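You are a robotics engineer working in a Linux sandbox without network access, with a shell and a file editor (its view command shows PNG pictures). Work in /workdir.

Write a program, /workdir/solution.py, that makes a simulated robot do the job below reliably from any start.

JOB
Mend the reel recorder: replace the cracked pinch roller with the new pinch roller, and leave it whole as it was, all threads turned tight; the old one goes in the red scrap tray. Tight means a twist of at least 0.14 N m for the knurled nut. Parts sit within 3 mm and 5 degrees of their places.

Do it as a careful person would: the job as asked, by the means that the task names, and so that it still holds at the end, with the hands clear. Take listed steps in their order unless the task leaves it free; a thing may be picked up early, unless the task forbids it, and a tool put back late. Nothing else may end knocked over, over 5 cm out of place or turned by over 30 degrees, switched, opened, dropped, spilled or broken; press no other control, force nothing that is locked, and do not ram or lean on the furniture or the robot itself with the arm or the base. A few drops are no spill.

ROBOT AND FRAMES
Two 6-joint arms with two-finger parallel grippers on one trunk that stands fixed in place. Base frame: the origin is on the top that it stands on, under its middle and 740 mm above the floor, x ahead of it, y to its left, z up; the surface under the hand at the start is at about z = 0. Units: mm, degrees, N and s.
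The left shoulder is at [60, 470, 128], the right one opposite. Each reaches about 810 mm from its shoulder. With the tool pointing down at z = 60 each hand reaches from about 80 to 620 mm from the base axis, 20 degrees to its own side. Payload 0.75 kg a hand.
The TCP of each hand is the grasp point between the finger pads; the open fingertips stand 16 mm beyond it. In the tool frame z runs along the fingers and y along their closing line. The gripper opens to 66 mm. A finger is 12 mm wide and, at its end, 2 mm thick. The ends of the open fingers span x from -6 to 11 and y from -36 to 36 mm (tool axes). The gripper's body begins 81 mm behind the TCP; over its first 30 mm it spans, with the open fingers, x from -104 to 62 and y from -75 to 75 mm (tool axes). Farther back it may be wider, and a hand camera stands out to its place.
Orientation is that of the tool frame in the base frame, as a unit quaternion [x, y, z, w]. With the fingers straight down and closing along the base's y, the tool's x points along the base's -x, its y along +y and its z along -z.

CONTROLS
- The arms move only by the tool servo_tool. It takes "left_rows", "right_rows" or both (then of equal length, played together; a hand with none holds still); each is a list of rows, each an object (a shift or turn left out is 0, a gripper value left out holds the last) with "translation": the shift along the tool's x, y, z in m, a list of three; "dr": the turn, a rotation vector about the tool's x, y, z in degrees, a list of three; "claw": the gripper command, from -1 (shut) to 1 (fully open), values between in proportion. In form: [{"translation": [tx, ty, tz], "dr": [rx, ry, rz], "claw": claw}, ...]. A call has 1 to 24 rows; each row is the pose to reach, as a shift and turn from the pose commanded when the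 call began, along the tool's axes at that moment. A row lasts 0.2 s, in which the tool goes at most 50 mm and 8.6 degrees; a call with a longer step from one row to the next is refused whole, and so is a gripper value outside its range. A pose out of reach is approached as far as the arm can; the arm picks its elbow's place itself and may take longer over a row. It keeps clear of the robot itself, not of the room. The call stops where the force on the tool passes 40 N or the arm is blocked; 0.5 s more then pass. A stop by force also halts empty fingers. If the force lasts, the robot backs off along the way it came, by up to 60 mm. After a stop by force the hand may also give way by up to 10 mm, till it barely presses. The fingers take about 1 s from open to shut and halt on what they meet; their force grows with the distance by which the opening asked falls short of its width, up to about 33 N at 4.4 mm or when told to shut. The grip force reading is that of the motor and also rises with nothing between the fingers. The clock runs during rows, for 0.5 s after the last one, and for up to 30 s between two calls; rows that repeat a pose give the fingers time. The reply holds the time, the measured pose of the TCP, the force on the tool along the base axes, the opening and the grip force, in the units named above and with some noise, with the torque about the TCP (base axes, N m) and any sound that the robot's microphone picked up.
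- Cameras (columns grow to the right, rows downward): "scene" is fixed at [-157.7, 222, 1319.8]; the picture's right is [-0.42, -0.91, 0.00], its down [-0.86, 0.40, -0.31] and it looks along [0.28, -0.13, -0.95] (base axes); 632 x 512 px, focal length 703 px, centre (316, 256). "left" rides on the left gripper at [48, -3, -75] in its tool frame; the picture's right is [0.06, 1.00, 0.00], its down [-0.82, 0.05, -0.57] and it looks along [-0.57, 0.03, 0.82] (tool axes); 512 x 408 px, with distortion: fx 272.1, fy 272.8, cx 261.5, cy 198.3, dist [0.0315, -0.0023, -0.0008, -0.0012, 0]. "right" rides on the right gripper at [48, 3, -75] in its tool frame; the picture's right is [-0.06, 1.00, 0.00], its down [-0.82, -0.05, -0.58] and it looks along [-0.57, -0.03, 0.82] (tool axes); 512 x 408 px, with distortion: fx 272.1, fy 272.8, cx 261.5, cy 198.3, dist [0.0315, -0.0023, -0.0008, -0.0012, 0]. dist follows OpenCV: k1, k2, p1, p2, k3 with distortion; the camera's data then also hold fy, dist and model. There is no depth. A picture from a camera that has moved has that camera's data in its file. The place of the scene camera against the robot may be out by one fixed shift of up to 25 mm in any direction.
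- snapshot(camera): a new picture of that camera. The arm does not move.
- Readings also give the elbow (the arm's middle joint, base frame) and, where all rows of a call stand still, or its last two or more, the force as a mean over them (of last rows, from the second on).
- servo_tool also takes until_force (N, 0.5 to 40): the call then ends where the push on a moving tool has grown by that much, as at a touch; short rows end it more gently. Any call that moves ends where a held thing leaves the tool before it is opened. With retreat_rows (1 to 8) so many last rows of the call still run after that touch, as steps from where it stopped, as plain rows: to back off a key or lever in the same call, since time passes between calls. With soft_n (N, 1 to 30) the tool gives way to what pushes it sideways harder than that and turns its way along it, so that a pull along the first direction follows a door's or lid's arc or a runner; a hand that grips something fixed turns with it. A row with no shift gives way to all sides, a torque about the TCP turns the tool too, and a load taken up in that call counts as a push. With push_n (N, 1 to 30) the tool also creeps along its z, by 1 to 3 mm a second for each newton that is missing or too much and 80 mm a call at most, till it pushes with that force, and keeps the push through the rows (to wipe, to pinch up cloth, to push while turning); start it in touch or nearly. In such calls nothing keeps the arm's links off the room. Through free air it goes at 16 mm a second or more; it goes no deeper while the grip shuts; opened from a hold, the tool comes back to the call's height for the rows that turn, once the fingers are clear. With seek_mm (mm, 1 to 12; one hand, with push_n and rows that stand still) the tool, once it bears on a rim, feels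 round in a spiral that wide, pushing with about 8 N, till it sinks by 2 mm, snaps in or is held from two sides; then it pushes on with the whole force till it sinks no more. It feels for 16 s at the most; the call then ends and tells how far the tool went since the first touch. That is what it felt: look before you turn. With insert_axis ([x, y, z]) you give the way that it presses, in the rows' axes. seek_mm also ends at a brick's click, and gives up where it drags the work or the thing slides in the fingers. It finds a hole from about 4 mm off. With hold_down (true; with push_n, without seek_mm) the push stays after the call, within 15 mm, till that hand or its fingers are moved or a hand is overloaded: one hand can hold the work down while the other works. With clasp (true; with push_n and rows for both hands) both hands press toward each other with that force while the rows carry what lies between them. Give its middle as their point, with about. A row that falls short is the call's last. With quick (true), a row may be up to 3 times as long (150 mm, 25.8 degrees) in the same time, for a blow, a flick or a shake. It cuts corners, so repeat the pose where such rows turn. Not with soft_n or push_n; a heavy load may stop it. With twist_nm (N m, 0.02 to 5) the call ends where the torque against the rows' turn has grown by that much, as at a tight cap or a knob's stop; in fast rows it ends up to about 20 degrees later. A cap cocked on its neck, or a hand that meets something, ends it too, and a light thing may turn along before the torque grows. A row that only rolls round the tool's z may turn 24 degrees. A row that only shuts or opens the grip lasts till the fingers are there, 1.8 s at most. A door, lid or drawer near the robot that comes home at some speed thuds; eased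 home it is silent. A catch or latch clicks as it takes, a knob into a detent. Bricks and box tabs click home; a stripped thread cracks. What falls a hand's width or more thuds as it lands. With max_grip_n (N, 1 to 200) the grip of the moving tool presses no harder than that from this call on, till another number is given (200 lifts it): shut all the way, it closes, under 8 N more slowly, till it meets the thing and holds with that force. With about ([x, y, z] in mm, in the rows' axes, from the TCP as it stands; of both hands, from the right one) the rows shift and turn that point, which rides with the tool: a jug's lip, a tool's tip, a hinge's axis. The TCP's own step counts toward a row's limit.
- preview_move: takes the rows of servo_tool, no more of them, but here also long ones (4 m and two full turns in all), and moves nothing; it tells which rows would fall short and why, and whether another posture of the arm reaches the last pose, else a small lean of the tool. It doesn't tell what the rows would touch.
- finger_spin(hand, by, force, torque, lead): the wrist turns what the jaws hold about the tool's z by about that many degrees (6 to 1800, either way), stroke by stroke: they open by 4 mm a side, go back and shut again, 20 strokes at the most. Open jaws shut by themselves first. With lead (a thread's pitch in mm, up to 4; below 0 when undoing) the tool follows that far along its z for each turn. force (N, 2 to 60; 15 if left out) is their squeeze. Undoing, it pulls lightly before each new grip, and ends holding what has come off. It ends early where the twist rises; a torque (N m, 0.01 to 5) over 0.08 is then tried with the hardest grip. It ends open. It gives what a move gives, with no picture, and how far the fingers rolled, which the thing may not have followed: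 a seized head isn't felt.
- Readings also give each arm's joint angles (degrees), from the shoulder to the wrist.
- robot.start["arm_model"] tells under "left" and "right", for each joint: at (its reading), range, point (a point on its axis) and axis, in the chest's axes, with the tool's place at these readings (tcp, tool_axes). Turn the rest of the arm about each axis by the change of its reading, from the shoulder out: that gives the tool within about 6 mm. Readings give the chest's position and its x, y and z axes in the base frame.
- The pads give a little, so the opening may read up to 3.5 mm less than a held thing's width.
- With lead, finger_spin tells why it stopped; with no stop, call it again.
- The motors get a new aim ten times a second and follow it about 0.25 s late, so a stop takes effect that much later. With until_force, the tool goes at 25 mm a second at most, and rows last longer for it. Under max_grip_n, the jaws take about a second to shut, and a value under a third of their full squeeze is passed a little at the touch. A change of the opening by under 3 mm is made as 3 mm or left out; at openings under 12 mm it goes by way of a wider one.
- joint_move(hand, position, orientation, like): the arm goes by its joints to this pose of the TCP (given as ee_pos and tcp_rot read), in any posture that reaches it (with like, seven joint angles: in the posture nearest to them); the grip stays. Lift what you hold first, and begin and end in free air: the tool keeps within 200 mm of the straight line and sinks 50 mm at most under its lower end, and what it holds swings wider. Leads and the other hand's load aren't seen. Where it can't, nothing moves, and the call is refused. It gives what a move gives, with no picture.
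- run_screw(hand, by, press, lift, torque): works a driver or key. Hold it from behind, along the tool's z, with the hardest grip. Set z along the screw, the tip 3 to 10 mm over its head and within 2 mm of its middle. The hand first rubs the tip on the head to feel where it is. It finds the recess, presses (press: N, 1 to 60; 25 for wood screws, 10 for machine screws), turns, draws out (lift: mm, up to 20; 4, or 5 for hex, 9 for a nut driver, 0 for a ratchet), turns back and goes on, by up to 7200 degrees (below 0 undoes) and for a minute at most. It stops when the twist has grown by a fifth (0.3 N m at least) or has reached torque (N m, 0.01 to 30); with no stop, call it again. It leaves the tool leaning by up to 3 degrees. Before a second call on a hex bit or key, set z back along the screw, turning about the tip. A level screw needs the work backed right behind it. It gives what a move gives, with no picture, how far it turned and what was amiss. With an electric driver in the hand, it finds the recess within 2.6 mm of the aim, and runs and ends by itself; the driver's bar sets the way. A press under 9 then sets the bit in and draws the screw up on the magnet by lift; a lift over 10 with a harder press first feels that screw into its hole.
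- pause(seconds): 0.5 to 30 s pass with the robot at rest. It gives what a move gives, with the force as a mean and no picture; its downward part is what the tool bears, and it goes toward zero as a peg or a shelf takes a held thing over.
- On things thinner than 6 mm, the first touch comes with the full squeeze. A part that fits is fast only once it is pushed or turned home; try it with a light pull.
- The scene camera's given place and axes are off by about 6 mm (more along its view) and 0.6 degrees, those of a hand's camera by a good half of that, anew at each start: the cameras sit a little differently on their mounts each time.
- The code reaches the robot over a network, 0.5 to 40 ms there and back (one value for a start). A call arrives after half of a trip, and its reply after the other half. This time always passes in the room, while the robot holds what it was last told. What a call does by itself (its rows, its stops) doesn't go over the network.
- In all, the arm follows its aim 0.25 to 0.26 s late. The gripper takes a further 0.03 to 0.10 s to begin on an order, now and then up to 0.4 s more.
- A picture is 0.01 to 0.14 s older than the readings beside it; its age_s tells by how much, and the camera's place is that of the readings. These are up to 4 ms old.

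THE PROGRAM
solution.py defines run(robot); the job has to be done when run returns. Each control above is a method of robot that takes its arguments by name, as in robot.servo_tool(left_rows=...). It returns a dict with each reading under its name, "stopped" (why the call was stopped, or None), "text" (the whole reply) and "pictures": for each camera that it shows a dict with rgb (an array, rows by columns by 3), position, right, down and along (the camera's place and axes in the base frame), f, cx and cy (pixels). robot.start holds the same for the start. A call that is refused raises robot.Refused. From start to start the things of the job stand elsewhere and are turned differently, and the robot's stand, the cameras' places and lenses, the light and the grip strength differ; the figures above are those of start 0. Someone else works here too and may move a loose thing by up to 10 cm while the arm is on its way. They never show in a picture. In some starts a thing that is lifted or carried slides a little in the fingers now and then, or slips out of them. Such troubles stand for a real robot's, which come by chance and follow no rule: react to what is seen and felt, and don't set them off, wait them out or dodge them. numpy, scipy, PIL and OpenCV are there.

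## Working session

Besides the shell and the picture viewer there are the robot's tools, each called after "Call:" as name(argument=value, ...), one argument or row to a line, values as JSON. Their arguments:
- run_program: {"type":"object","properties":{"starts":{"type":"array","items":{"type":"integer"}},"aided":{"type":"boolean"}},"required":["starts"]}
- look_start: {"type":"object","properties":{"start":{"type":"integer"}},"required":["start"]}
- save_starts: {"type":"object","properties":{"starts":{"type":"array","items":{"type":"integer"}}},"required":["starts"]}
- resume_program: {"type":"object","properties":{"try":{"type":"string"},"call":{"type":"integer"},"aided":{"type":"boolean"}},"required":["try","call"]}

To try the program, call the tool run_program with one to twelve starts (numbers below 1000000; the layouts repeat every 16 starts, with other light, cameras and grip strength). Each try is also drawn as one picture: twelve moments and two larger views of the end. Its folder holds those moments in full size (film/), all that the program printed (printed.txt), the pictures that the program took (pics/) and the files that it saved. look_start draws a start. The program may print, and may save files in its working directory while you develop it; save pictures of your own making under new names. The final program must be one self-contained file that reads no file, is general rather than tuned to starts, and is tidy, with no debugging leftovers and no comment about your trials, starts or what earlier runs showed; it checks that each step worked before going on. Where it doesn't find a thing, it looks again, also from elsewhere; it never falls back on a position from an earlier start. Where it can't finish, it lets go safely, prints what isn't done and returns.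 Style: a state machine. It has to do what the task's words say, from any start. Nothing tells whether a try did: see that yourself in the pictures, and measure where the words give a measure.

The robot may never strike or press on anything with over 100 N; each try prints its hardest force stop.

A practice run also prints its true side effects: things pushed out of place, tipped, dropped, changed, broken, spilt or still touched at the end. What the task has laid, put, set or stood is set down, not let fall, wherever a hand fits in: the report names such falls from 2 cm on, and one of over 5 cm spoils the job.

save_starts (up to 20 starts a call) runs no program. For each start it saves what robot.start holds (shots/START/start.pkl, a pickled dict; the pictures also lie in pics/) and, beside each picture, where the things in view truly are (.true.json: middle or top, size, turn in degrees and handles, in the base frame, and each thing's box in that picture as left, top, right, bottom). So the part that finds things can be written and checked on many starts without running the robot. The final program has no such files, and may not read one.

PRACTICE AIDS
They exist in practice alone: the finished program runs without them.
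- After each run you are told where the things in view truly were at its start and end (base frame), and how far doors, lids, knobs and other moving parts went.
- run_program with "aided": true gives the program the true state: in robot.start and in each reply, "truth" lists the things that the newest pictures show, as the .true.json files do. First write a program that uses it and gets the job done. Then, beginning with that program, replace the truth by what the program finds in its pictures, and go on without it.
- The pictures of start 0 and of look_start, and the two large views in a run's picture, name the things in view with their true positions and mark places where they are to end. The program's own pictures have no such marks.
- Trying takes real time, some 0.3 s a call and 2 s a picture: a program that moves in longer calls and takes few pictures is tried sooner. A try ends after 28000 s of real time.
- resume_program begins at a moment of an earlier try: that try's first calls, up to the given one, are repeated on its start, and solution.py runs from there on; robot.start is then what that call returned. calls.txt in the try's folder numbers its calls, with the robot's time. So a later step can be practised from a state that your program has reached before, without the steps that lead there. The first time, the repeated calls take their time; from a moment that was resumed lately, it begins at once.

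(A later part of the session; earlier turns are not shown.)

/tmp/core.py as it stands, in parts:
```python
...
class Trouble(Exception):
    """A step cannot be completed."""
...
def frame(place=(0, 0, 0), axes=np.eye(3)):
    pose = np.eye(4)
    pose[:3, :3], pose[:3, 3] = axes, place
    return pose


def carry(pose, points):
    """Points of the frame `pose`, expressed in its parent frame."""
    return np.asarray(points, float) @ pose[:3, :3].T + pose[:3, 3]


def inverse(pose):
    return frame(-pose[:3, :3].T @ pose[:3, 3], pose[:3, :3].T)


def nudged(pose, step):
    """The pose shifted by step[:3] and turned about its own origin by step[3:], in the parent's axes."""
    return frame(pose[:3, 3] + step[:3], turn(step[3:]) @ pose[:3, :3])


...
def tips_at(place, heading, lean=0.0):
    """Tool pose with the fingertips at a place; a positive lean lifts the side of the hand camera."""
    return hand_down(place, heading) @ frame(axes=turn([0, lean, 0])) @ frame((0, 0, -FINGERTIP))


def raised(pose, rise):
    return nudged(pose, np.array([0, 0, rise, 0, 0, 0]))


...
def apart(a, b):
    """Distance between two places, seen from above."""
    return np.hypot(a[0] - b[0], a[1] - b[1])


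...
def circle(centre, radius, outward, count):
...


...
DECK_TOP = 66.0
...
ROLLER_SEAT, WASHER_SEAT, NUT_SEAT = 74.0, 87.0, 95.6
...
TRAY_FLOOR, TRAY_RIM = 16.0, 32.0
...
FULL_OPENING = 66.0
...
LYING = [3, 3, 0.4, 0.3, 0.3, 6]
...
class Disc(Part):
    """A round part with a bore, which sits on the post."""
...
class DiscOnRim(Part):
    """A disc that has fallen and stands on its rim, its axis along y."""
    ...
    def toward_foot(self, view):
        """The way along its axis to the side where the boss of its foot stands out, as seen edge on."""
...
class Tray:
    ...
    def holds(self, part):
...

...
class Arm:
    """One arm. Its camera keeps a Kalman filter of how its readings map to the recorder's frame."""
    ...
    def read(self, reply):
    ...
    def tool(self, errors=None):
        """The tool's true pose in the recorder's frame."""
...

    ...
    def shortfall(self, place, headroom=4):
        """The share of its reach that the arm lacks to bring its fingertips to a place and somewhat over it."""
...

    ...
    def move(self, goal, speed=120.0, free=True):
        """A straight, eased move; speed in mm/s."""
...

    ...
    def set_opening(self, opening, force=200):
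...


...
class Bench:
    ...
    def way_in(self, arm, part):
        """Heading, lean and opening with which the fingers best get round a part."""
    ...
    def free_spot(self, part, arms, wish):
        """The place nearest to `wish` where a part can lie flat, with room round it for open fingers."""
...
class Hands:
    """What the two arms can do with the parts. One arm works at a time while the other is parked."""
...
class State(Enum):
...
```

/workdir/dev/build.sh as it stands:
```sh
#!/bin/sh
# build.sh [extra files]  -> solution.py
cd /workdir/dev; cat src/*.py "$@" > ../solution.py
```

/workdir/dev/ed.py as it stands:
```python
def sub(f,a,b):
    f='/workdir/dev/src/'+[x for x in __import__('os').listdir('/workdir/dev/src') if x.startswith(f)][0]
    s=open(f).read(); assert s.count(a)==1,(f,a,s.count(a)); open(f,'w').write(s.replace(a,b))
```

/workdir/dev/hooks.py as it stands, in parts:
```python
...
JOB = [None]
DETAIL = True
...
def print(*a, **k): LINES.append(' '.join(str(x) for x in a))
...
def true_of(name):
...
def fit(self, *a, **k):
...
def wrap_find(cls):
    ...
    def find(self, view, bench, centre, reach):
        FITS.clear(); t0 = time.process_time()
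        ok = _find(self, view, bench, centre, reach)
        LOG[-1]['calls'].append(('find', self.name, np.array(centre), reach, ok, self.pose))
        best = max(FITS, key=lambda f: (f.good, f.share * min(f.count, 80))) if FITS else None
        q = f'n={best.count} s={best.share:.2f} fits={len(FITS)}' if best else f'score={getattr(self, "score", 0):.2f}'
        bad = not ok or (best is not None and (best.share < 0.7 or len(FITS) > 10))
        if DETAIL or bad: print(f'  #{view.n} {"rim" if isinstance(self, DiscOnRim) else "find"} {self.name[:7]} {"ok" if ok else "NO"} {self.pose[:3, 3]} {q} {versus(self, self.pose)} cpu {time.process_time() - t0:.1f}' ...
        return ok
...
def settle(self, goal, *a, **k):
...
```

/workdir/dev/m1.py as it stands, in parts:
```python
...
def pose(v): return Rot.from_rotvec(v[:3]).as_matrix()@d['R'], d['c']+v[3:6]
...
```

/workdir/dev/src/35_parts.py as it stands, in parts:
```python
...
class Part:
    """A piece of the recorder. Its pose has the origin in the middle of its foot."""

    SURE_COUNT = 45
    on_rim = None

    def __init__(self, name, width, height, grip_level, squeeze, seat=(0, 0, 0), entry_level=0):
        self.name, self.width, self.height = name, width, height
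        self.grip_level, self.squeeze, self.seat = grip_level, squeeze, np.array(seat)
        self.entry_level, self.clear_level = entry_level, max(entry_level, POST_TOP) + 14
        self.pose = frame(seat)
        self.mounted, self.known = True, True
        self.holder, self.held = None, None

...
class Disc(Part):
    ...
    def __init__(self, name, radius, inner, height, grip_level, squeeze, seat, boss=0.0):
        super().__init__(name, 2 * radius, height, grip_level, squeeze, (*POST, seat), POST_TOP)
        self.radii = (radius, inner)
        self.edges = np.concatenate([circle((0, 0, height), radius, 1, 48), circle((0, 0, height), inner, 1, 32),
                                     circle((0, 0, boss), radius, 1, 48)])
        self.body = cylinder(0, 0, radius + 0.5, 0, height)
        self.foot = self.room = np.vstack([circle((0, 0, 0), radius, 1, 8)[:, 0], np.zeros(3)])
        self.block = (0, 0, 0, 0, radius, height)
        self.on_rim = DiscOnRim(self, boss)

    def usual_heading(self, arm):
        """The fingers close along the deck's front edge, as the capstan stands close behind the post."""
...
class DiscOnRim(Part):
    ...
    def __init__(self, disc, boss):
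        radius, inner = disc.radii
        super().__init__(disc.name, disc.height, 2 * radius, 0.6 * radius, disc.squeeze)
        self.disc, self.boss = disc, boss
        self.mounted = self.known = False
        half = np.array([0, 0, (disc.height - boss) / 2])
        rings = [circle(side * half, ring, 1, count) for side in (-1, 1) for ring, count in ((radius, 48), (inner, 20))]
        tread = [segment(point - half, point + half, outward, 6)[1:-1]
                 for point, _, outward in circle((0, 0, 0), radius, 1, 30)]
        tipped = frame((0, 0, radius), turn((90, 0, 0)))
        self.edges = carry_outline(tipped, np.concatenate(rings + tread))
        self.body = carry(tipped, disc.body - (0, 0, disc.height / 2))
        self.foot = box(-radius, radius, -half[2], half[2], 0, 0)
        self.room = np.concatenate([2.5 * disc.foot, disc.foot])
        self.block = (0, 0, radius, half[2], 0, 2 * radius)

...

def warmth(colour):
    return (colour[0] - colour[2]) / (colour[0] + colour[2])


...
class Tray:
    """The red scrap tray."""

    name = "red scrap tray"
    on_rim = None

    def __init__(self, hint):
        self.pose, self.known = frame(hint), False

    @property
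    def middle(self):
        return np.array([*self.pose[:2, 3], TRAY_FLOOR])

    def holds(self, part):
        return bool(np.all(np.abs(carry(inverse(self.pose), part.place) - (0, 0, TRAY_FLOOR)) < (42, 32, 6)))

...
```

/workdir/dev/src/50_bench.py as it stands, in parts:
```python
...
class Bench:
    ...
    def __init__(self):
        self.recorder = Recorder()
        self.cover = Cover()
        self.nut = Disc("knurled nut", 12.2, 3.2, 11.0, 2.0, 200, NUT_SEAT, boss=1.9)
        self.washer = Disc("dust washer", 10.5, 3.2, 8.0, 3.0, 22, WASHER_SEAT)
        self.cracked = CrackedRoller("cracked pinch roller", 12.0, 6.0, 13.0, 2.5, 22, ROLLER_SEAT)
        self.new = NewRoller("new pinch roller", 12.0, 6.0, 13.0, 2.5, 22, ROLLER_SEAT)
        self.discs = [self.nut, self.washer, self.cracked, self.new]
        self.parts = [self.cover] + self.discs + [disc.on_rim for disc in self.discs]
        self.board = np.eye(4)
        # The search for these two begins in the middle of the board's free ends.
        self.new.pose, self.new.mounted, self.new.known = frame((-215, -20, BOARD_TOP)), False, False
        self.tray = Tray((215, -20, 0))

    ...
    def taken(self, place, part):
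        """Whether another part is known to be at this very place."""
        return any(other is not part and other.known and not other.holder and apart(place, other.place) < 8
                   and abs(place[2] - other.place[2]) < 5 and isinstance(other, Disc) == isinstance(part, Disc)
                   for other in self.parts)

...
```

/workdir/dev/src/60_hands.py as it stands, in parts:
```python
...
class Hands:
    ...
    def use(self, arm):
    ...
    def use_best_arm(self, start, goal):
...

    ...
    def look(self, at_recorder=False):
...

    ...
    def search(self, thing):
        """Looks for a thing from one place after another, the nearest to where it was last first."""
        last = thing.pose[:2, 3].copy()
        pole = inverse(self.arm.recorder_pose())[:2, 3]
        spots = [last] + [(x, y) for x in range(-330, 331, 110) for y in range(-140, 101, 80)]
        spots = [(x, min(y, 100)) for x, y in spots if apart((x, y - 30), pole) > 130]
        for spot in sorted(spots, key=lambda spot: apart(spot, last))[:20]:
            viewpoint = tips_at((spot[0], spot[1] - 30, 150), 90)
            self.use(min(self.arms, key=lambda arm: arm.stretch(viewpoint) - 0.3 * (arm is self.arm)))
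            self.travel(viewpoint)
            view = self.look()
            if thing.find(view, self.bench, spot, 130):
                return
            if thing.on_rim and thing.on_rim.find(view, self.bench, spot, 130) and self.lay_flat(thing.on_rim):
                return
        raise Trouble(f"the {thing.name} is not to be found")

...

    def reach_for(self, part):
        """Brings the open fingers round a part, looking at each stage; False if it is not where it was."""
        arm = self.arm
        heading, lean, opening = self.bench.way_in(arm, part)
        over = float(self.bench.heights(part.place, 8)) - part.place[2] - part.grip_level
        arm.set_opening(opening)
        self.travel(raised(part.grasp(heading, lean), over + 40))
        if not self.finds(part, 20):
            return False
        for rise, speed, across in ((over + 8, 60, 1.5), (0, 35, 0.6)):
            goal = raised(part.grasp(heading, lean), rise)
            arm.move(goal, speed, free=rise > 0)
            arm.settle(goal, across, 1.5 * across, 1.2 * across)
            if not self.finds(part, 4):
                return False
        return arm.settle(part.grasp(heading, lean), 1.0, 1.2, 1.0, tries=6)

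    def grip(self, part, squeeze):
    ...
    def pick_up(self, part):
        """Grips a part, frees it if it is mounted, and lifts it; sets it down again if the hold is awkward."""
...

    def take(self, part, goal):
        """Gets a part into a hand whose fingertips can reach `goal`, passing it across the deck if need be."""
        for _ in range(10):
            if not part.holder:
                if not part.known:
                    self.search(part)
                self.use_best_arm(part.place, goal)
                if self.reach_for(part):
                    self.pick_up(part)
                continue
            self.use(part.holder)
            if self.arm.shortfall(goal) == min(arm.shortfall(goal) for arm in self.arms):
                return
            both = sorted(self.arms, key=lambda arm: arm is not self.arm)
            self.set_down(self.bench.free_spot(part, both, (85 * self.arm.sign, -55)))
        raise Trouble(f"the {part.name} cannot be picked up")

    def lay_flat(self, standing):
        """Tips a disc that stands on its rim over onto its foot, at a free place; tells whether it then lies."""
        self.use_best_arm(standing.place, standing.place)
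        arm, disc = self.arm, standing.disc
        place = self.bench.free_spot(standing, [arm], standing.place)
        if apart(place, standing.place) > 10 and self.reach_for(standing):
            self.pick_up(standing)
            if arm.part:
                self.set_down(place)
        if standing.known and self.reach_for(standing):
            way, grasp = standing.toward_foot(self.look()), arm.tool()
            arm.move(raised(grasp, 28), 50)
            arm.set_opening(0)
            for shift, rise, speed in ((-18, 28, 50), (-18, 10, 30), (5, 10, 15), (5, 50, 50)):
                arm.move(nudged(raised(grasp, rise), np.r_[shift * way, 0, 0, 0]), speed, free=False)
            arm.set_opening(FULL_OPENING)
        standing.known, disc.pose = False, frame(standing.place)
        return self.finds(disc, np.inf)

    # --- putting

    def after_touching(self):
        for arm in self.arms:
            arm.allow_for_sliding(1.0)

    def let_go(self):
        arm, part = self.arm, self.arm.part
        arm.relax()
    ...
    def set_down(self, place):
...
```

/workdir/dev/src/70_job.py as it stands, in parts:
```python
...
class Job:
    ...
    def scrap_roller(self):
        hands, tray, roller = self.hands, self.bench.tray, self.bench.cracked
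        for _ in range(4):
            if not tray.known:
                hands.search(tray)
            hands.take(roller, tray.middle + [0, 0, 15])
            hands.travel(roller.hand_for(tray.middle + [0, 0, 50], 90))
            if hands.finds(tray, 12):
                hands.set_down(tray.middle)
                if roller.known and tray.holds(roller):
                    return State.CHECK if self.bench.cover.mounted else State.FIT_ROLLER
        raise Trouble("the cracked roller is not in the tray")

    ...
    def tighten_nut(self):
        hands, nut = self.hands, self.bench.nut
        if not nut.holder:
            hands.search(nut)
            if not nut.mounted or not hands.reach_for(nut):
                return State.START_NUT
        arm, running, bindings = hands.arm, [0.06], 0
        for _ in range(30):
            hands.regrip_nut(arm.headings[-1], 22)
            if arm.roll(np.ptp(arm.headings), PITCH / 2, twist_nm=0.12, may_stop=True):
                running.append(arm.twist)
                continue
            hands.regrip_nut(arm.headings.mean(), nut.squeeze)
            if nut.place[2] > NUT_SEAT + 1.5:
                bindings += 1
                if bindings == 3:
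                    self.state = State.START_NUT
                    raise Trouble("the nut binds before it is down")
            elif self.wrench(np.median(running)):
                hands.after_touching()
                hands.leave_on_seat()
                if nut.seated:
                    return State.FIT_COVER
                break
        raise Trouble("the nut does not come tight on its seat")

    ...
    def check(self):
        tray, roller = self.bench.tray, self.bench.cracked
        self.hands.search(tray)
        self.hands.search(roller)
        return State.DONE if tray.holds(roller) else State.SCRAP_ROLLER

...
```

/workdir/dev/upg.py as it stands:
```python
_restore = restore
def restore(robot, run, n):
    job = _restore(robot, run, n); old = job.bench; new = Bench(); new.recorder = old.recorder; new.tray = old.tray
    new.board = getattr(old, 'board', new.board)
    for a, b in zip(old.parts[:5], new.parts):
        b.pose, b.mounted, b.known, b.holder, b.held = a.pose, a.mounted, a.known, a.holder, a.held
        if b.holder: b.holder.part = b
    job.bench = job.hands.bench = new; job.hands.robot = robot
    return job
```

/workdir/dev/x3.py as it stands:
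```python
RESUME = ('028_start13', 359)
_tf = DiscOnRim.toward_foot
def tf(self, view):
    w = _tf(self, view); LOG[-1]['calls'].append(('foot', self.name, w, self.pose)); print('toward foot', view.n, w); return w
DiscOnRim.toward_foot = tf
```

```bash
cd /workdir/dev; cat > /tmp/e5.py <<'EOF'
import sys; sys.path.insert(0,'/workdir/dev')
from ed import sub
sub('35', """    SURE_COUNT = 45
    on_rim = None
""", """    SURE_COUNT = 45
    postures = ()  # other ways in which it may come to rest after a fall, each modelled as a part of its own
""")
sub('35', """    name = "red scrap tray"
    on_rim = None
""", """    name = "red scrap tray"
    postures = ()
""")
sub('35', """        self.edges = np.concatenate([circle((0, 0, height), radius, 1, 48), circle((0, 0, height), inner, 1, 32),
                                     circle((0, 0, boss), radius, 1, 48)])
""", """        self.edges = np.concatenate([circle((0, 0, height), radius, 1, 48), circle((0, 0, boss), radius, 1, 48),
                                     circle((0, 0, height), inner, 1, 32)])
""")
sub('35', """        self.on_rim = DiscOnRim(self, boss)
""", """        self.on_rim = DiscOnRim(self, boss)
        self.postures = [self.on_rim]
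""")
sub('35', '''def warmth(colour):''', '''class Nut(Disc):
    """The knurled nut, which stands on a low boss."""

    def __init__(self):
        sizes, boss = ("knurled nut", 12.2, 3.2, 11.0, 2.0, 200, NUT_SEAT), 1.9
        super().__init__(*sizes, boss)
        self.upside_down = other = Disc(*sizes)
        other.edges[:48, 0, 2] -= boss
        other.pose, other.mounted, other.known = np.eye(4), False, False
        self.postures.append(other)

    def find(self, view, bench, centre, reach):
        """Does not count as found where it lies upside down, which shows in how high its bore stands over its rim."""
        if super().find(view, bench, centre, reach) and not self.mounted:
            right, wrong = (shape.fit(view, self.pose, LYING, (5, 3, 2)) for shape in (self, self.upside_down))
            self.upside_down.pose, self.upside_down.known = self.pose, wrong.count > right.count + 10
            self.known = not self.upside_down.known
        return self.known


def warmth(colour):''')
sub('50', """Disc("knurled nut", 12.2, 3.2, 11.0, 2.0, 200, NUT_SEAT, boss=1.9)""", "Nut()")
sub('50', "[disc.on_rim for disc in self.discs]", "[posture for disc in self.discs for posture in disc.postures]")
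sub('50', """        return any(other is not part and other.known and not other.holder and apart(place, other.place) < 8
""", """        return any(other.name != part.name and other.known and not other.holder and apart(place, other.place) < 8
""")
sub('60', '''        last = thing.pose[:2, 3].copy()
        pole''', '''        for posture in thing.postures:
            posture.known = False
        last = thing.pose[:2, 3].copy()
        pole''')
sub('60', '''            if thing.find(view, self.bench, spot, 130):
                return
            if thing.on_rim and thing.on_rim.find(view, self.bench, spot, 130) and self.lay_flat(thing.on_rim):
                return
''', '''            if any(shape.find(view, self.bench, spot, 130) for shape in [thing, *thing.postures]):
                return
''')
sub('60', '''    def reach_for(self, part):''', '''    def reach_for(self, part, way=None):''')
sub('60', "heading, lean, opening = self.bench.way_in(arm, part)", "heading, lean, opening = way or self.bench.way_in(arm, part)")
s=open('/workdir/dev/src/60_hands.py').read()
a=s.index('    def take(self'); b=s.index('    # --- putting')
s=s[:a]+'''    def take(self, part, goal):
        """Gets a part into a hand whose fingertips can reach `goal`, passing it across the deck if need be."""
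        for _ in range(16):
            fallen = [posture for posture in part.postures if posture.known]
            if part.holder:
                self.use(part.holder)
                if self.arm.shortfall(goal) == min(arm.shortfall(goal) for arm in self.arms):
                    return
                both = sorted(self.arms, key=lambda arm: arm is not self.arm)
                self.set_down(self.bench.free_spot(part, both, (85 * self.arm.sign, -55)))
            elif part.known:
                self.use_best_arm(part.place, goal)
                if self.reach_for(part):
                    self.pick_up(part)
            elif fallen:
                self.set_right(part, fallen[0])
            else:
                self.search(part)
        raise Trouble(f"the {part.name} cannot be picked up")

    # --- righting a disc that has fallen

    def set_right(self, disc, fallen):
        """Turns it by a quarter: from upside down onto its rim, or from its rim onto its foot."""
        self.use_best_arm(fallen.place, fallen.place)
        disc.mounted = False
        try:
            self.tip_over(fallen) if fallen is disc.on_rim else self.stand_up(fallen)
        finally:
            disc.pose, fallen.known = frame(fallen.place), False

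    def shift_to(self, part, place):
        """Moves a loose part to a place unless it is there; tells whether it then is."""
        if apart(part.place, place) > 8 and self.reach_for(part):
            self.pick_up(part)
            if part.holder:
                self.set_down(place)
        return part.known and apart(part.place, place) < 8

    def stand_up(self, disc):
        """Takes it with the hand leaning one way and sets it down leaning the other, at a corner of the deck."""
        arm = self.arm
        corner, heading = np.array([112 * arm.sign, -78, DECK_TOP]), arm.headings.mean()
        if self.shift_to(disc, corner) and self.reach_for(disc, (heading, 31, disc.width + 10)):
            self.grip(disc, disc.squeeze)
            arm.move(raised(arm.tool(), 25), 40, free=False)
            goal = tips_at(corner, heading, -52)
            goal = raised(goal, DECK_TOP - carry(goal @ disc.held, disc.body)[:, 2].min())
            arm.move(raised(goal, 25), 40)
            arm.settle(raised(goal, 5), 2.0, 1.5, 1.2)
            arm.move(goal, 15, free=False)
            self.let_go()
            arm.move(raised(arm.tool(), 40), 50, free=False)
            arm.move(tips_at(corner + [0, 0, 85], heading))

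    def tip_over(self, standing):
        """Pushes it over with the shut fingers, at a place with room all round."""
        arm = self.arm
        if self.shift_to(standing, self.bench.free_spot(standing, [arm], standing.place)) and self.reach_for(standing):
            way, grasp = standing.toward_foot(self.look()), arm.tool()
            arm.move(raised(grasp, 28), 50)
            arm.set_opening(0)
            for shift, rise, speed in ((-18, 28, 50), (-18, 10, 30), (5, 10, 15), (5, 50, 50)):
                arm.move(nudged(raised(grasp, rise), np.r_[shift * way, 0, 0, 0]), speed, free=False)
            arm.set_opening(FULL_OPENING)

'''+s[b:]
open('/workdir/dev/src/60_hands.py','w').write(s)
sub('35', "        self.disc, self.boss = disc, boss\n", "        self.boss = boss\n")
sub('70', "return State.DONE if tray.holds(roller) else", "return State.DONE if tray.holds(roller) else")
sub('70', "if roller.known and tray.holds(roller):", "if tray.holds(roller):")
sub('35', "        return bool(np.all(np.abs(carry(inverse(self.pose), part.place) - (0, 0, TRAY_FLOOR)) < (42, 32, 6)))",
 "        return part.known and np.all(np.abs(carry(inverse(self.pose), part.place) - (0, 0, TRAY_FLOOR)) < (42, 32, 6))")
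sub('70', "if not nut.mounted or not hands.reach_for(nut):", "if not (nut.known and nut.mounted and hands.reach_for(nut)):")
EOF
python3 /tmp/e5.py; python3 - <<'EOF'
s=open('/workdir/dev/hooks.py').read()
s=s.replace('''{"rim" if isinstance(self, DiscOnRim) else "find"}''','''{"rim" if isinstance(self, DiscOnRim) else "inv" if self is bench.nut.upside_down else "find"}''')
s=s.replace('''        if DETAIL or bad: print(f'  #{view.n} {"rim"''','''        if (DETAIL or bad) and (ok or self in bench.parts[:5] or self is bench.tray): print(f'  #{view.n} {"rim"''')
open('/workdir/dev/hooks.py','w').write(s)
EOF
./build.sh hooks.py upg.py x3.py
```

```text
(no output)
```

Call:
resume_program(
  try="028_start13",
  call=359,
  aided=true,
)

```text
start 13: the program ran to its end; ended at 859 s after 292 calls; force stops 0; side effects: none; picture: runs/031_start13/film.png
truly, at the start (base frame, mm): reel recorder middle [200.0, 33.0, 58.0], turned -92.0 degrees; new pinch roller middle [150.0, 225.0, 19.0], turned -92.0 degrees; head cover middle [157.0, 34.0, 90.0], turned -92.0 degrees; red scrap tray top [150.0, -186.0, 16.0], turned -92.0 degrees; recorder leaflet middle [582.0, -34.0, 133.0], turned -83.0 degrees; recorder project board middle [218.0, 32.0, 6.0], turned -92.0 degrees; red scrap tray middle [150.0, -186.0, 22.0], turned -92.0 degrees; orange t-shirt middle [470.0, 494.0, 39.0], its own corners (two of the hem, then the upper outer ends) [[465.0, 413.0, 6.0], [447.0, 489.0, 5.0], [568.0, 510.0, 5.0], [397.0, 433.0, 7.0]], the middle of its top edge [523.0, 586.0, 6.0], 17% lying open; wash tub middle [480.0, 485.0, 43.0], turned -90.0 degrees
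truly, at the end (base frame, mm): reel recorder middle [200.0, 33.0, 58.0], turned -92.0 degrees; head cover middle [157.0, 35.0, 90.0], turned -92.0 degrees; cracked pinch roller middle [149.0, -189.0, 23.0], turned -94.0 degrees; red scrap tray top [148.0, -190.0, 16.0], turned -94.0 degrees; orange t-shirt middle [470.0, 494.0, 39.0], its own corners (two of the hem, then the upper outer ends) [[465.0, 413.0, 6.0], [447.0, 489.0, 5.0], [568.0, 510.0, 5.0], [397.0, 433.0, 7.0]], the middle of its top edge [523.0, 586.0, 6.0], 17% lying open; red scrap tray middle [148.0, -190.0, 22.0], turned -94.0 degrees; wash tub middle [480.0, 485.0, 43.0], turned -90.0 degrees; recorder project board middle [218.0, 32.0, 6.0], turned -92.0 degrees
```

```bash
cd /workdir/dev; cat ../runs/031_start13/log.txt | cut -c1-150 | head -62
```

```text
#359 t=0 start_nut
  #363 find knurled ok [141.8 -50.9  11.7] n=66 s=0.67 fits=11 err [ 0.9  0.2 -0.8] tilt 180 cpu 0.4
  #368 inv knurled ok [140.9 -50.8  11.9] n=96 s=0.96 fits=1 err [ 0.1  0.3 -0.6] tilt 180 cpu 0.0
  #370 inv knurled ok [140.9 -50.9  12. ] n=91 s=0.91 fits=1 err [ 0.1  0.3 -0.5] tilt 180 cpu 0.0
  #372 inv knurled ok [141.  -50.8  12.1] n=95 s=0.95 fits=1 err [ 0.2  0.3 -0.4] tilt 180 cpu 0.0
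  #373 grip knurled open 22.1 force 33.4 held [ 0.7 -0.  19.5]
  #375 hand knurled ok d=[ 0.2 -0.1 -0.5 -0.   0.1  0. ] n=74 s=0.97 fits=1 err [ 0.4 -0.2  0.2] tilt 180 open 22.1
  #378 hand knurled ok d=[-0.   0.  -0.   0.  -0.1 -0. ] n=65 s=0.86 fits=1 err [-0.2 -0.5 -0.2] tilt 180 open 22.1
  #384 inv knurled ok [109.4 -49.8  66.2] n=82 s=0.82 fits=1 err [-0.4  0.4 -0.3] tilt 180 cpu 0.0
  #386 find knurled NO [109.4 -49.8  66.2] n=62 s=0.63 fits=5 err [-0.4  0.4 -0.3] tilt 180 cpu 0.4
  #386 inv knurled ok [109.3 -49.9  66.3] n=70 s=0.71 fits=1 err [-0.5  0.3 -0.2] tilt 180 cpu 0.0
  #389 inv knurled ok [109.3 -49.9  66.3] n=94 s=0.96 fits=1 err [-0.5  0.3 -0.2] tilt 180 cpu 0.0
  #391 inv knurled ok [109.3 -50.   66.3] n=83 s=0.85 fits=1 err [-0.5  0.2 -0.2] tilt 180 cpu 0.0
  #397 inv knurled ok [109.3 -49.9  66.3] n=88 s=0.90 fits=1 err [-0.5  0.3 -0.2] tilt 180 cpu 0.0
  #398 grip knurled open 22.1 force 33.0 held [ 0.3 -0.  18.6]
  #400 hand knurled ok d=[-0.1 -0.  -0.1 -0.   0.1  0. ] n=59 s=0.77 fits=1 err [-0.7 -0.5 -0.1] tilt 180 open 22.1
  #402 hand knurled ok d=[-0.1  0.  -0.  -0.  -0.4  0. ] n=61 s=0.79 fits=1 err [-0.5  0.1  0.4] tilt 180 open 22.1
  #408 inv knurled ok [111.7 -77.5  66.2] n=79 s=0.81 fits=1 err [-0.1 -0.4 -0.3] tilt 180 cpu 0.0
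  #412 inv knurled ok [111.7 -77.4  66.2] n=36 s=0.45 fits=6 err [-0.  -0.3 -0.3] tilt 180 cpu 0.3
  #415 inv knurled ok [111.6 -77.3  66.3] n=34 s=0.42 fits=5 err [-0.1 -0.2 -0.2] tilt 180 cpu 0.3
  #419 inv knurled ok [111.8 -77.4  66.2] n=47 s=0.59 fits=4 err [ 0.  -0.2 -0.3] tilt 180 cpu 0.3
  #420 grip knurled open 23.4 force 33.4 held [-2.6  0.  19.2]
  #431 find knurled NO [110.4 -74.9  78.1] n=33 s=0.33 fits=3  cpu 0.3
  #433 find knurled NO [110.4 -74.9  78.1] n=38 s=0.40 fits=7 err [-5.5  5.1  5.6] tilt 90 cpu 0.3
  #433 rim knurled ok [115.9 -78.3  65.8] n=68 s=0.69 fits=9 err [0.  1.7 0. ] tilt 90 cpu 2.8
  #436 rim knurled ok [115.5 -78.7  65.8] n=50 s=0.93 fits=9 err [-0.3  1.3  0. ] tilt 90 cpu 3.0
  #438 rim knurled ok [115.8 -78.6  65.8] n=47 s=0.90 fits=9 err [-0.1  1.4 -0. ] tilt 90 cpu 3.0
  #442 rim knurled ok [115.8 -78.5  65.7] n=45 s=0.87 fits=9 err [-0.1  1.5 -0.1] tilt 90 cpu 3.0
  #443 grip knurled open 10.2 force 32.7 held [ 2.1  0.  24.6]
  #445 hand knurled NO d=[ 0.1 -0.7 -0.1 -0.3 -0.1  0.1] n=14 s=0.56 fits=10 err [ 0.4  0.7 -0.2] tilt 90 open 10.2
  #448 hand knurled NO d=[-0.1 -0.8  0.1 -0.3  0.1  0.1] n=17 s=0.65 fits=10 err [-0.1 -0.2  0.3] tilt 90 open 10.2
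  #454 rim knurled ok [180.5  39.4  11.7] n=48 s=0.92 fits=9 err [ 0.8  0.1 -0.1] tilt 90 cpu 3.0
  #458 rim knurled ok [180.2  39.4  11.7] n=52 s=0.96 fits=9 err [ 0.4  0.1 -0.1] tilt 90 cpu 2.8
  #460 rim knurled ok [180.4  39.4  11.7] n=48 s=0.89 fits=9 err [ 0.7  0.1 -0.1] tilt 90 cpu 2.9
  #464 rim knurled ok [180.7  39.4  11.7] n=49 s=0.94 fits=9 err [ 0.9  0.1 -0.1] tilt 90 cpu 2.9
toward foot 465 [-1.  0. -0.]
  #475 find knurled ok [163.8  39.6  12. ] n=87 s=0.88 fits=7 err [ 0.1 -0.2 -0.5] tilt 0 cpu 0.4
  #479 find knurled ok [163.7  39.5  12.1] n=92 s=0.95 fits=1 err [ 0.  -0.2 -0.4] tilt 0 cpu 0.0
  #481 find knurled ok [163.7  39.6  12.1] n=94 s=0.96 fits=1 err [-0.  -0.2 -0.4] tilt 0 cpu 0.0
  #483 find knurled ok [163.8  39.6  12. ] n=93 s=0.95 fits=1 err [ 0.1 -0.1 -0.5] tilt 0 cpu 0.0
  #484 grip knurled open 23.4 force 33.1 held [-0.8 -0.  17.6]
  #486 hand knurled ok d=[-0.2  0.1 -0.2  0.  -0.3  0. ] n=73 s=0.95 fits=1 err [-0.7  0.1  0.3] tilt 0 open 23.4
  #490 hand knurled ok d=[ 0.2 -0.1 -0.1 -0.   0.7 -0. ] n=55 s=0.71 fits=1 err [0.1 0.2 0.8] tilt 1 open 23.4
  #493 hand knurled ok d=[ 0.3  0.  -0.4  0.   0.4 -0. ] n=58 s=0.75 fits=1 err [0.6 0.7 0.8] tilt 0 open 23.4
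  #497 lower knurled ok=True calls 1 off [-0.2 -0.1  0.3]
  #498 hand knurled ok d=[ 0.6  0.  -0.4  0.   1.  -0. ] n=61 s=0.82 fits=1 err [0.6 0.5 0.8] tilt 0 open 22.1
  #499 press 2 moved [0.1 0.  0. ] F [-1.6, 3.2, 10.4]
  #501 press -4 moved [-0.   0.   0.2] F [0.1, -2.0, -11.9]
  #502 press -4 moved [0. 0. 0.] F [-0.1, -2.5, -12.2]
#502 t=668.4 tighten_nut
  #506 find knurled ok [ 23.9 -45.9 101.5] n=81 s=0.83 fits=1 err [0.3 0.3 0. ] tilt 0 cpu 0.0
  #513 find knurled ok [ 23.9 -45.9 100.9] n=79 s=0.81 fits=1 err [0.3 0.3 0.4] tilt 0 cpu 0.0
  #520 find knurled ok [ 23.9 -45.9 100.6] n=76 s=0.78 fits=1 err [0.3 0.3 0.1] tilt 0 cpu 0.0
  #527 find knurled ok [ 23.9 -45.9 100. ] n=76 s=0.78 fits=1 err [0.3 0.3 0.5] tilt 0 cpu 0.0
  #535 find knurled ok [ 23.9 -45.9  99.7] n=82 s=0.84 fits=1 err [0.3 0.3 0.2] tilt 0 cpu 0.0
  #543 find knurled ok [ 23.9 -45.9  99. ] n=76 s=0.78 fits=1 err [0.3 0.3 0.5] tilt 0 cpu 0.0
  #552 find knurled ok [ 23.9 -45.9  98.7] n=77 s=0.79 fits=1 err [0.3 0.3 0.2] tilt 0 cpu 0.0
  #560 find knurled ok [ 23.9 -45.9  98. ] n=80 s=0.82 fits=1 err [0.3 0.3 0.5] tilt 0 cpu 0.0
  #568 find knurled ok [ 23.9 -45.9  97.5] n=82 s=0.84 fits=1 err [ 0.3  0.3 -0. ] tilt 0 cpu 0.0
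  #576 find knurled ok [ 23.9 -45.9  97. ] n=75 s=0.77 fits=1 err [0.3 0.3 0.5] tilt 0 cpu 0.0
  #584 find knurled ok [ 23.9 -45.9  96.3] n=72 s=0.73 fits=1 err [ 0.3  0.3 -0.2] tilt 0 cpu 0.0
  #593 find knurled ok [ 23.9 -45.9  95.8] n=70 s=0.71 fits=1 err [0.3 0.3 0.3] tilt 0 cpu 0.0
```

```bash
cd /workdir/dev; python3 - <<'EOF'
from ed import sub
sub('60', '''    def reach_for(self, part, way=None):''', '''    def reach_for(self, part):''')
sub('60', "heading, lean, opening = way or self.bench.way_in(arm, part)", "heading, lean, opening = self.bench.way_in(arm, part)")
sub('60', '''        if self.shift_to(disc, corner) and self.reach_for(disc, (heading, 31, disc.width + 10)):
            self.grip(disc, disc.squeeze)
''', '''        if self.shift_to(disc, corner):
            grasp = disc.grasp(heading, 31)
            arm.set_opening(disc.width + 12)
            self.travel(raised(grasp, 25))
            self.look()
            arm.move(grasp, 30, free=False)
            arm.settle(grasp, 1.0, 1.2, 1.5)
            self.grip(disc, disc.squeeze)
''')
EOF
cat > chaos.py <<'EOF'
DETAIL = False
CH = dict(rng=None, left=None, travel=False)
NAMES = ['head cover', 'knurled nut', 'dust washer', 'cracked pinch roller', 'new pinch roller']
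_travel = Hands.travel
def travel(self, goal):
    CH['travel'] = True
    try: return _travel(self, goal)
    finally: CH['travel'] = False
Hands.travel = travel
_send = Arm.send
def send(self, poses, *a, **k):
    if CH['rng'] is None:
        CH['rng'] = np.random.default_rng(int(abs(self.robot.start['left_ee_pos'][0] * 1000 + self.robot.start['pictures']['scene']['rgb'].sum())))
        CH['left'] = list(CH['rng'].permutation(NAMES)[:3])
    rng = CH['rng']
    if self.part and CH['travel'] and self.part.name in CH['left'] and len(poses) > 5 and rng.random() < (0.55 if 'roller' not in self.part.name else 0.8):
        part = self.part; CH['left'].remove(part.name); n = rng.integers(1, len(poses) - 3)
        _send(self, poses[:n]); at = part.place
        _send(self, poses[n:n + 3], opening=min(part.width + 5, 66))
        _send(self, [self.command], opening=0)
        print(f'DROP #{self.robot.n} {part.name} from {at}')
        raise Trouble('dropped on purpose')
    return _send(self, poses, *a, **k)
Arm.send = send
_search = Hands.search
def search(self, thing):
    n = self.arm.robot.n
    try: return _search(self, thing)
    finally:
        if JOB[0].state not in (State.SURVEY, State.CHECK): print(f'SEARCH #{n}-{self.arm.robot.n} {thing.name} known {[s.known for s in [thing, *thing.postures]]} true {true_of(thing.name)}')
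Hands.search = search
EOF
./build.sh hooks.py chaos.py
```

```text
(no output)
```

Call:
run_program(
  starts=[0,1,2,3,4,5,6,7],
  aided=true,
)

```text
start 0: the program ran to its end; ended at 441 s after 313 calls; force stops 0; side effects: none; picture: runs/032_start0/film.png
truly, at the start (base frame, mm): reel recorder middle [207.0, 6.0, 58.0], turned -98.0 degrees; new pinch roller middle [177.0, 202.0, 19.0], turned -98.0 degrees; head cover middle [165.0, 12.0, 90.0], turned -98.0 degrees; red scrap tray top [135.0, -206.0, 16.0], turned -98.0 degrees; recorder leaflet middle [553.0, 101.0, 133.0], turned -90.0 degrees; recorder project board middle [225.0, 4.0, 6.0], turned -98.0 degrees; red scrap tray middle [135.0, -206.0, 22.0], turned -98.0 degrees
truly, at the end (base frame, mm): reel recorder middle [207.0, 6.0, 58.0], turned -98.0 degrees; new pinch roller middle [175.0, 151.0, 24.0], turned -8.0 degrees; dust washer middle [202.0, -246.0, 16.0], turned 144.0 degrees; knurled nut middle [210.0, -195.0, 18.0], turned 148.0 degrees; head cover middle [276.0, -227.0, 36.0], turned -98.0 degrees; cracked pinch roller middle [136.0, -207.0, 23.0], turned -99.0 degrees; red scrap tray top [135.0, -206.0, 16.0], turned -98.0 degrees; orange t-shirt middle [420.0, 544.0, 39.0], its own corners (two of the hem, then the upper outer ends) [[415.0, 463.0, 6.0], [397.0, 539.0, 5.0], [518.0, 560.0, 5.0], [347.0, 483.0, 7.0]], the middle of its top edge [473.0, 636.0, 6.0], 17% lying open; red scrap tray middle [135.0, -206.0, 22.0], turned -98.0 degrees; wash tub middle [430.0, 535.0, 43.0], turned -90.0 degrees; recorder leaflet middle [553.0, 101.0, 133.0], turned -90.0 degrees; recorder project board middle [225.0, 4.0, 6.0], turned -98.0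 degrees
Trouble in the step 'lift off the dust washer': dropped on purpose.
Trouble in the step 'fit the new roller': dropped on purpose.
Trouble in the step 'fit the new roller': the fingers cannot get at the new pinch roller.
Trouble in the step 'fit the new roller': the fingers cannot get at the new pinch roller.
Trouble in the step 'fit the new roller': the fingers cannot get at the new pinch roller.
Trouble in the step 'fit the new roller': the fingers cannot get at the new pinch roller.

start 1: the program ran to its end; ended at 713 s after 553 calls; force stops 0; side effects: none; picture: runs/032_start1/film.png
truly, at the start (base frame, mm): reel recorder middle [204.0, -60.0, 58.0], turned -90.0 degrees; new pinch roller middle [148.0, 130.0, 19.0], turned -90.0 degrees; head cover middle [161.0, -60.0, 90.0], turned -90.0 degrees; red scrap tray top [161.0, -280.0, 16.0], turned -90.0 degrees; orange t-shirt middle [470.0, 494.0, 39.0], its own corners (two of the hem, then the upper outer ends) [[465.0, 413.0, 6.0], [447.0, 489.0, 5.0], [568.0, 510.0, 5.0], [397.0, 433.0, 7.0]], the middle of its top edge [523.0, 586.0, 6.0], 17% lying open; wash tub middle [480.0, 485.0, 43.0], turned -90.0 degrees; red scrap tray middle [161.0, -280.0, 22.0], turned -90.0 degrees; recorder leaflet middle [552.0, 113.0, 133.0], turned -101.0 degrees
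truly, at the end (base frame, mm): reel recorder middle [204.0, -60.0, 58.0], turned -90.0 degrees; new pinch roller middle [158.0, -84.0, 81.0], turned -15.0 degrees; head cover middle [161.0, -60.0, 90.0], turned -90.0 degrees; cracked pinch roller middle [162.0, -280.0, 23.0], turned -165.0 degrees; red scrap tray top [161.0, -280.0, 16.0], turned -90.0 degrees; red scrap tray middle [161.0, -280.0, 22.0], turned -90.0 degrees; orange t-shirt middle [470.0, 494.0, 39.0], its own corners (two of the hem, then the upper outer ends) [[465.0, 413.0, 6.0], [447.0, 489.0, 5.0], [568.0, 510.0, 5.0], [397.0, 433.0, 7.0]], the middle of its top edge [523.0, 586.0, 6.0], 17% lying open; wash tub middle [480.0, 485.0, 43.0], turned -90.0 degrees; recorder project board middle [222.0, -60.0, 6.0], turned -90.0 degrees; recorder leaflet middle [552.0, 113.0, 133.0], turned -101.0 degrees
Trouble in the step 'lift off the dust washer': dropped on purpose.
Trouble in the step 'put the cracked roller in the scrap tray': dropped on purpose.
Trouble in the step 'fit the new roller': dropped on purpose.

start 2: the program ran to its end; ended at 939 s after 520 calls; force stops 0; side effects: none; picture: runs/032_start2/film.png
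truly, at the start (base frame, mm): reel recorder middle [210.0, -28.0, 58.0], turned -91.0 degrees; new pinch roller middle [157.0, 163.0, 19.0], turned -91.0 degrees; head cover middle [167.0, -27.0, 90.0], turned -91.0 degrees; red scrap tray top [164.0, -247.0, 16.0], turned -91.0 degrees; recorder leaflet middle [495.0, 108.0, 133.0], turned -91.0 degrees; red scrap tray middle [164.0, -247.0, 22.0], turned -91.0 degrees; recorder project board middle [228.0, -28.0, 6.0], turned -91.0 degrees
truly, at the end (base frame, mm): reel recorder middle [210.0, -28.0, 58.0], turned -91.0 degrees; new pinch roller middle [157.0, 163.0, 19.0], turned -91.0 degrees; dust washer middle [211.0, -200.0, 22.0], turned -71.0 degrees; knurled nut middle [236.0, -229.0, 18.0], turned -13.0 degrees; head cover middle [307.0, -250.0, 36.0], turned -91.0 degrees; cracked pinch roller middle [164.0, -51.0, 81.0], turned -91.0 degrees; red scrap tray top [164.0, -247.0, 16.0], turned -91.0 degrees; red scrap tray middle [164.0, -247.0, 22.0], turned -91.0 degrees; orange t-shirt middle [420.0, 544.0, 39.0], its own corners (two of the hem, then the upper outer ends) [[416.0, 463.0, 6.0], [397.0, 539.0, 5.0], [518.0, 560.0, 5.0], [347.0, 483.0, 7.0]], the middle of its top edge [473.0, 636.0, 6.0], 17% lying open; wash tub middle [430.0, 535.0, 43.0], turned -90.0 degrees; recorder leaflet middle [495.0, 108.0, 133.0], turned -91.0 degrees; recorder project board middle [228.0, -28.0, 6.0], turned -91.0 degrees
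Trouble in the step 'unscrew the knurled nut': dropped on purpose.
Trouble in the step 'lift off the dust washer': dropped on purpose.
Trouble in the step 'lift off the dust washer': the dust washer is not to be found.
Trouble in the step 'lift off the dust washer': the dust washer is not to be found.
Trouble in the step 'lift off the dust washer': the dust washer is not to be found.
Trouble in the step 'lift off the dust washer': the dust washer is not to be found.

start 3: the program ran to its end; ended at 679 s after 543 calls; force stops 0; side effects: none; picture: runs/032_start3/film.png
truly, at the start (base frame, mm): reel recorder middle [259.0, -4.0, 58.0], turned -79.0 degrees; new pinch roller middle [168.0, 172.0, 19.0], turned -79.0 degrees; head cover middle [217.0, -12.0, 90.0], turned -79.0 degrees; red scrap tray top [259.0, -228.0, 16.0], turned -79.0 degrees; red scrap tray middle [259.0, -228.0, 22.0], turned -79.0 degrees; recorder project board middle [277.0, -1.0, 6.0], turned -79.0 degrees; recorder leaflet middle [576.0, -60.0, 133.0], turned -91.0 degrees
truly, at the end (base frame, mm): reel recorder middle [259.0, -4.0, 58.0], turned -79.0 degrees; new pinch roller middle [218.0, -35.0, 81.0], turned 124.0 degrees; dust washer middle [218.0, -36.0, 91.0], turned -74.0 degrees; knurled nut middle [218.0, -36.0, 101.0], turned -68.0 degrees; head cover middle [217.0, -12.0, 90.0], turned -79.0 degrees; cracked pinch roller middle [260.0, -227.0, 23.0], turned -78.0 degrees; red scrap tray top [259.0, -228.0, 16.0], turned -79.0 degrees; red scrap tray middle [259.0, -228.0, 22.0], turned -79.0 degrees; orange t-shirt middle [470.0, 544.0, 39.0], its own corners (two of the hem, then the upper outer ends) [[466.0, 463.0, 6.0], [447.0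, 539.0, 5.0], [568.0, 560.0, 5.0], [397.0, 483.0, 7.0]], the middle of its top edge [523.0, 636.0, 6.0], 17% lying open; wash tub middle [480.0, 535.0, 43.0], turned -90.0 degrees
Trouble in the step 'fit the new roller': dropped on purpose.
Trouble in the step 'put the dust washer back': dropped on purpose.

start 4: the program ran to its end; ended at 706 s after 581 calls; force stops 0; side effects: none; picture: runs/032_start4/film.png
truly, at the start (base frame, mm): reel recorder middle [252.0, -26.0, 58.0], turned -88.0 degrees; new pinch roller middle [189.0, 162.0, 19.0], turned -88.0 degrees; head cover middle [209.0, -28.0, 90.0], turned -88.0 degrees; red scrap tray top [218.0, -248.0, 16.0], turned -88.0 degrees; red scrap tray middle [218.0, -248.0, 22.0], turned -88.0 degrees; recorder project board middle [270.0, -26.0, 6.0], turned -88.0 degrees; recorder leaflet middle [534.0, 170.0, 133.0], turned -87.0 degrees
truly, at the end (base frame, mm): reel recorder middle [252.0, -27.0, 58.0], turned -88.0 degrees; new pinch roller middle [207.0, -52.0, 81.0], turned -43.0 degrees; knurled nut middle [207.0, -52.0, 101.0], turned -126.0 degrees; head cover middle [209.0, -28.0, 90.0], turned -88.0 degrees; cracked pinch roller middle [218.0, -248.0, 23.0], turned -88.0 degrees; red scrap tray top [218.0, -248.0, 16.0], turned -88.0 degrees; red scrap tray middle [218.0, -248.0, 22.0], turned -88.0 degrees; orange t-shirt middle [420.0, 544.0, 39.0], its own corners (two of the hem, then the upper outer ends) [[416.0, 463.0, 6.0], [397.0, 539.0, 5.0], [518.0, 560.0, 5.0], [347.0, 483.0, 7.0]], the middle of its top edge [473.0, 636.0, 6.0], 17% lying open; wash tub middle [430.0, 535.0, 43.0], turned -90.0 degrees; recorder leaflet middle [534.0,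 170.0, 133.0], turned -87.0 degrees; recorder project board middle [270.0, -26.0, 6.0], turned -88.0 degrees
Trouble in the step 'unscrew the knurled nut': dropped on purpose.
Trouble in the step 'lift off the dust washer': dropped on purpose.
Trouble in the step 'fit the new roller': dropped on purpose.

start 5: the program ran to its end; ended at 671 s after 517 calls; force stops 0; side effects: none; picture: runs/032_start5/film.png
truly, at the start (base frame, mm): reel recorder middle [231.0, -46.0, 58.0], turned -82.0 degrees; new pinch roller middle [147.0, 134.0, 19.0], turned -82.0 degrees; head cover middle [189.0, -52.0, 90.0], turned -82.0 degrees; red scrap tray top [221.0, -269.0, 16.0], turned -82.0 degrees; recorder project board middle [249.0, -43.0, 6.0], turned -82.0 degrees; red scrap tray middle [221.0, -269.0, 22.0], turned -82.0 degrees; recorder leaflet middle [585.0, 61.0, 133.0], turned -85.0 degrees
truly, at the end (base frame, mm): reel recorder middle [231.0, -46.0, 58.0], turned -82.0 degrees; new pinch roller middle [189.0, -76.0, 81.0], turned -82.0 degrees; head cover middle [189.0, -52.0, 90.0], turned -82.0 degrees; cracked pinch roller middle [221.0, -270.0, 23.0], turned -81.0 degrees; red scrap tray top [222.0, -269.0, 16.0], turned -82.0 degrees; red scrap tray middle [222.0, -269.0, 22.0], turned -82.0 degrees; orange t-shirt middle [470.0, 444.0, 39.0], its own corners (two of the hem, then the upper outer ends) [[465.0, 363.0, 6.0], [447.0, 439.0, 5.0], [568.0, 460.0, 5.0], [397.0, 383.0, 7.0]], the middle of its top edge [523.0, 536.0, 6.0], 17% lying open; wash tub middle [480.0, 435.0, 43.0], turned -90.0 degrees; recorder project board middle [249.0, -43.0, 6.0], turned -82.0 degrees
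Trouble in the step 'put the cracked roller in the scrap tray': dropped on purpose.

start 6: the program ran to its end; ended at 272 s after 193 calls; force stops 0; side effects: none; picture: runs/032_start6/film.png
truly, at the start (base frame, mm): reel recorder middle [206.0, -46.0, 58.0], turned -97.0 degrees; new pinch roller middle [171.0, 149.0, 19.0], turned -96.0 degrees; head cover middle [164.0, -42.0, 90.0], turned -97.0 degrees; red scrap tray top [140.0, -260.0, 16.0], turned -96.0 degrees; recorder project board middle [224.0, -48.0, 6.0], turned -96.0 degrees; red scrap tray middle [140.0, -260.0, 22.0], turned -96.0 degrees; recorder leaflet middle [598.0, 48.0, 133.0], turned -90.0 degrees
truly, at the end (base frame, mm): reel recorder middle [206.0, -46.0, 58.0], turned -97.0 degrees; new pinch roller middle [171.0, 149.0, 19.0], turned -96.0 degrees; dust washer middle [264.0, -196.0, 16.0], turned -89.0 degrees; knurled nut middle [214.0, -248.0, 18.0], turned 151.0 degrees; head cover middle [278.0, -277.0, 36.0], turned -96.0 degrees; cracked pinch roller middle [158.0, -65.0, 81.0], turned -96.0 degrees; red scrap tray top [140.0, -260.0, 16.0], turned -96.0 degrees; red scrap tray middle [140.0, -260.0, 22.0], turned -96.0 degrees; orange t-shirt middle [470.0, 494.0, 39.0], its own corners (two of the hem, then the upper outer ends) [[465.0, 413.0, 6.0], [447.0, 489.0, 5.0], [568.0, 510.0, 5.0], [397.0, 433.0, 7.0]], the middle of its top edge [523.0, 586.0, 6.0], 17% lying open; wash tub middle [480.0, 485.0, 43.0], turned -90.0 degrees; recorder project board middle [224.0, -48.0, 6.0], turned -96.0 degrees
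Trouble in the step 'lift off the dust washer': dropped on purpose.
Trouble in the step 'lift off the dust washer': the fingers cannot get at the dust washer.
Trouble in the step 'lift off the dust washer': the fingers cannot get at the dust washer.
Trouble in the step 'lift off the dust washer': the fingers cannot get at the dust washer.
Trouble in the step 'lift off the dust washer': the fingers cannot get at the dust washer.
oller; put the dust washer back; put the knurled nut back; turn the knurled nut tight; snap the head cover home; check that the cracked roller lies in the tray.

start 7: the program ran to its end; ended at 614 s after 273 calls; force stops 0; side effects: none; picture: runs/032_start7/film.png
truly, at the start (base frame, mm): reel recorder middle [229.0, 40.0, 58.0], turned -80.0 degrees; new pinch roller middle [139.0, 217.0, 19.0], turned -80.0 degrees; head cover middle [186.0, 33.0, 90.0], turned -80.0 degrees; red scrap tray top [226.0, -184.0, 16.0], turned -80.0 degrees; red scrap tray middle [226.0, -184.0, 22.0], turned -80.0 degrees; recorder project board middle [246.0, 43.0, 6.0], turned -80.0 degrees; recorder leaflet middle [553.0, 179.0, 133.0], turned -93.0 degrees
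truly, at the end (base frame, mm): reel recorder middle [229.0, 40.0, 58.0], turned -80.0 degrees; new pinch roller middle [139.0, 217.0, 19.0], turned -80.0 degrees; knurled nut middle [188.0, 9.0, 101.0], turned -80.0 degrees; head cover middle [243.0, -3.0, 101.0], turned -89.0 degrees; cracked pinch roller middle [188.0, 9.0, 81.0], turned -80.0 degrees; red scrap tray top [226.0, -184.0, 16.0], turned -80.0 degrees; red scrap tray middle [226.0, -184.0, 22.0], turned -80.0 degrees; orange t-shirt middle [470.0, 544.0, 39.0], its own corners (two of the hem, then the upper outer ends) [[465.0, 463.0, 6.0], [447.0, 539.0, 5.0], [568.0, 560.0, 5.0], [397.0, 483.0, 7.0]], the middle of its top edge [523.0, 636.0, 6.0], 17% lying open; wash tub middle [480.0, 535.0, 43.0], turned -90.0 degrees; recorder leaflet middle [553.0, 179.0, 133.0], turned -93.0 degrees; recorder project board middle [246.0, 43.0, 6.0], turned -80.0 degrees
Trouble in the step 'take off the head cover': dropped on purpose.
Trouble in the step 'take off the head cover': the head cover is not to be found.
Trouble in the step 'take off the head cover': the head cover is not to be found.
Trouble in the step 'take off the head cover': the head cover is not to be found.
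Trouble in the step 'take off the head cover': the head cover is not to be found.
oller; put the dust washer back; put the knurled nut back; turn the knurled nut tight; snap the head cover home; check that the cracked roller lies in the tray.
```

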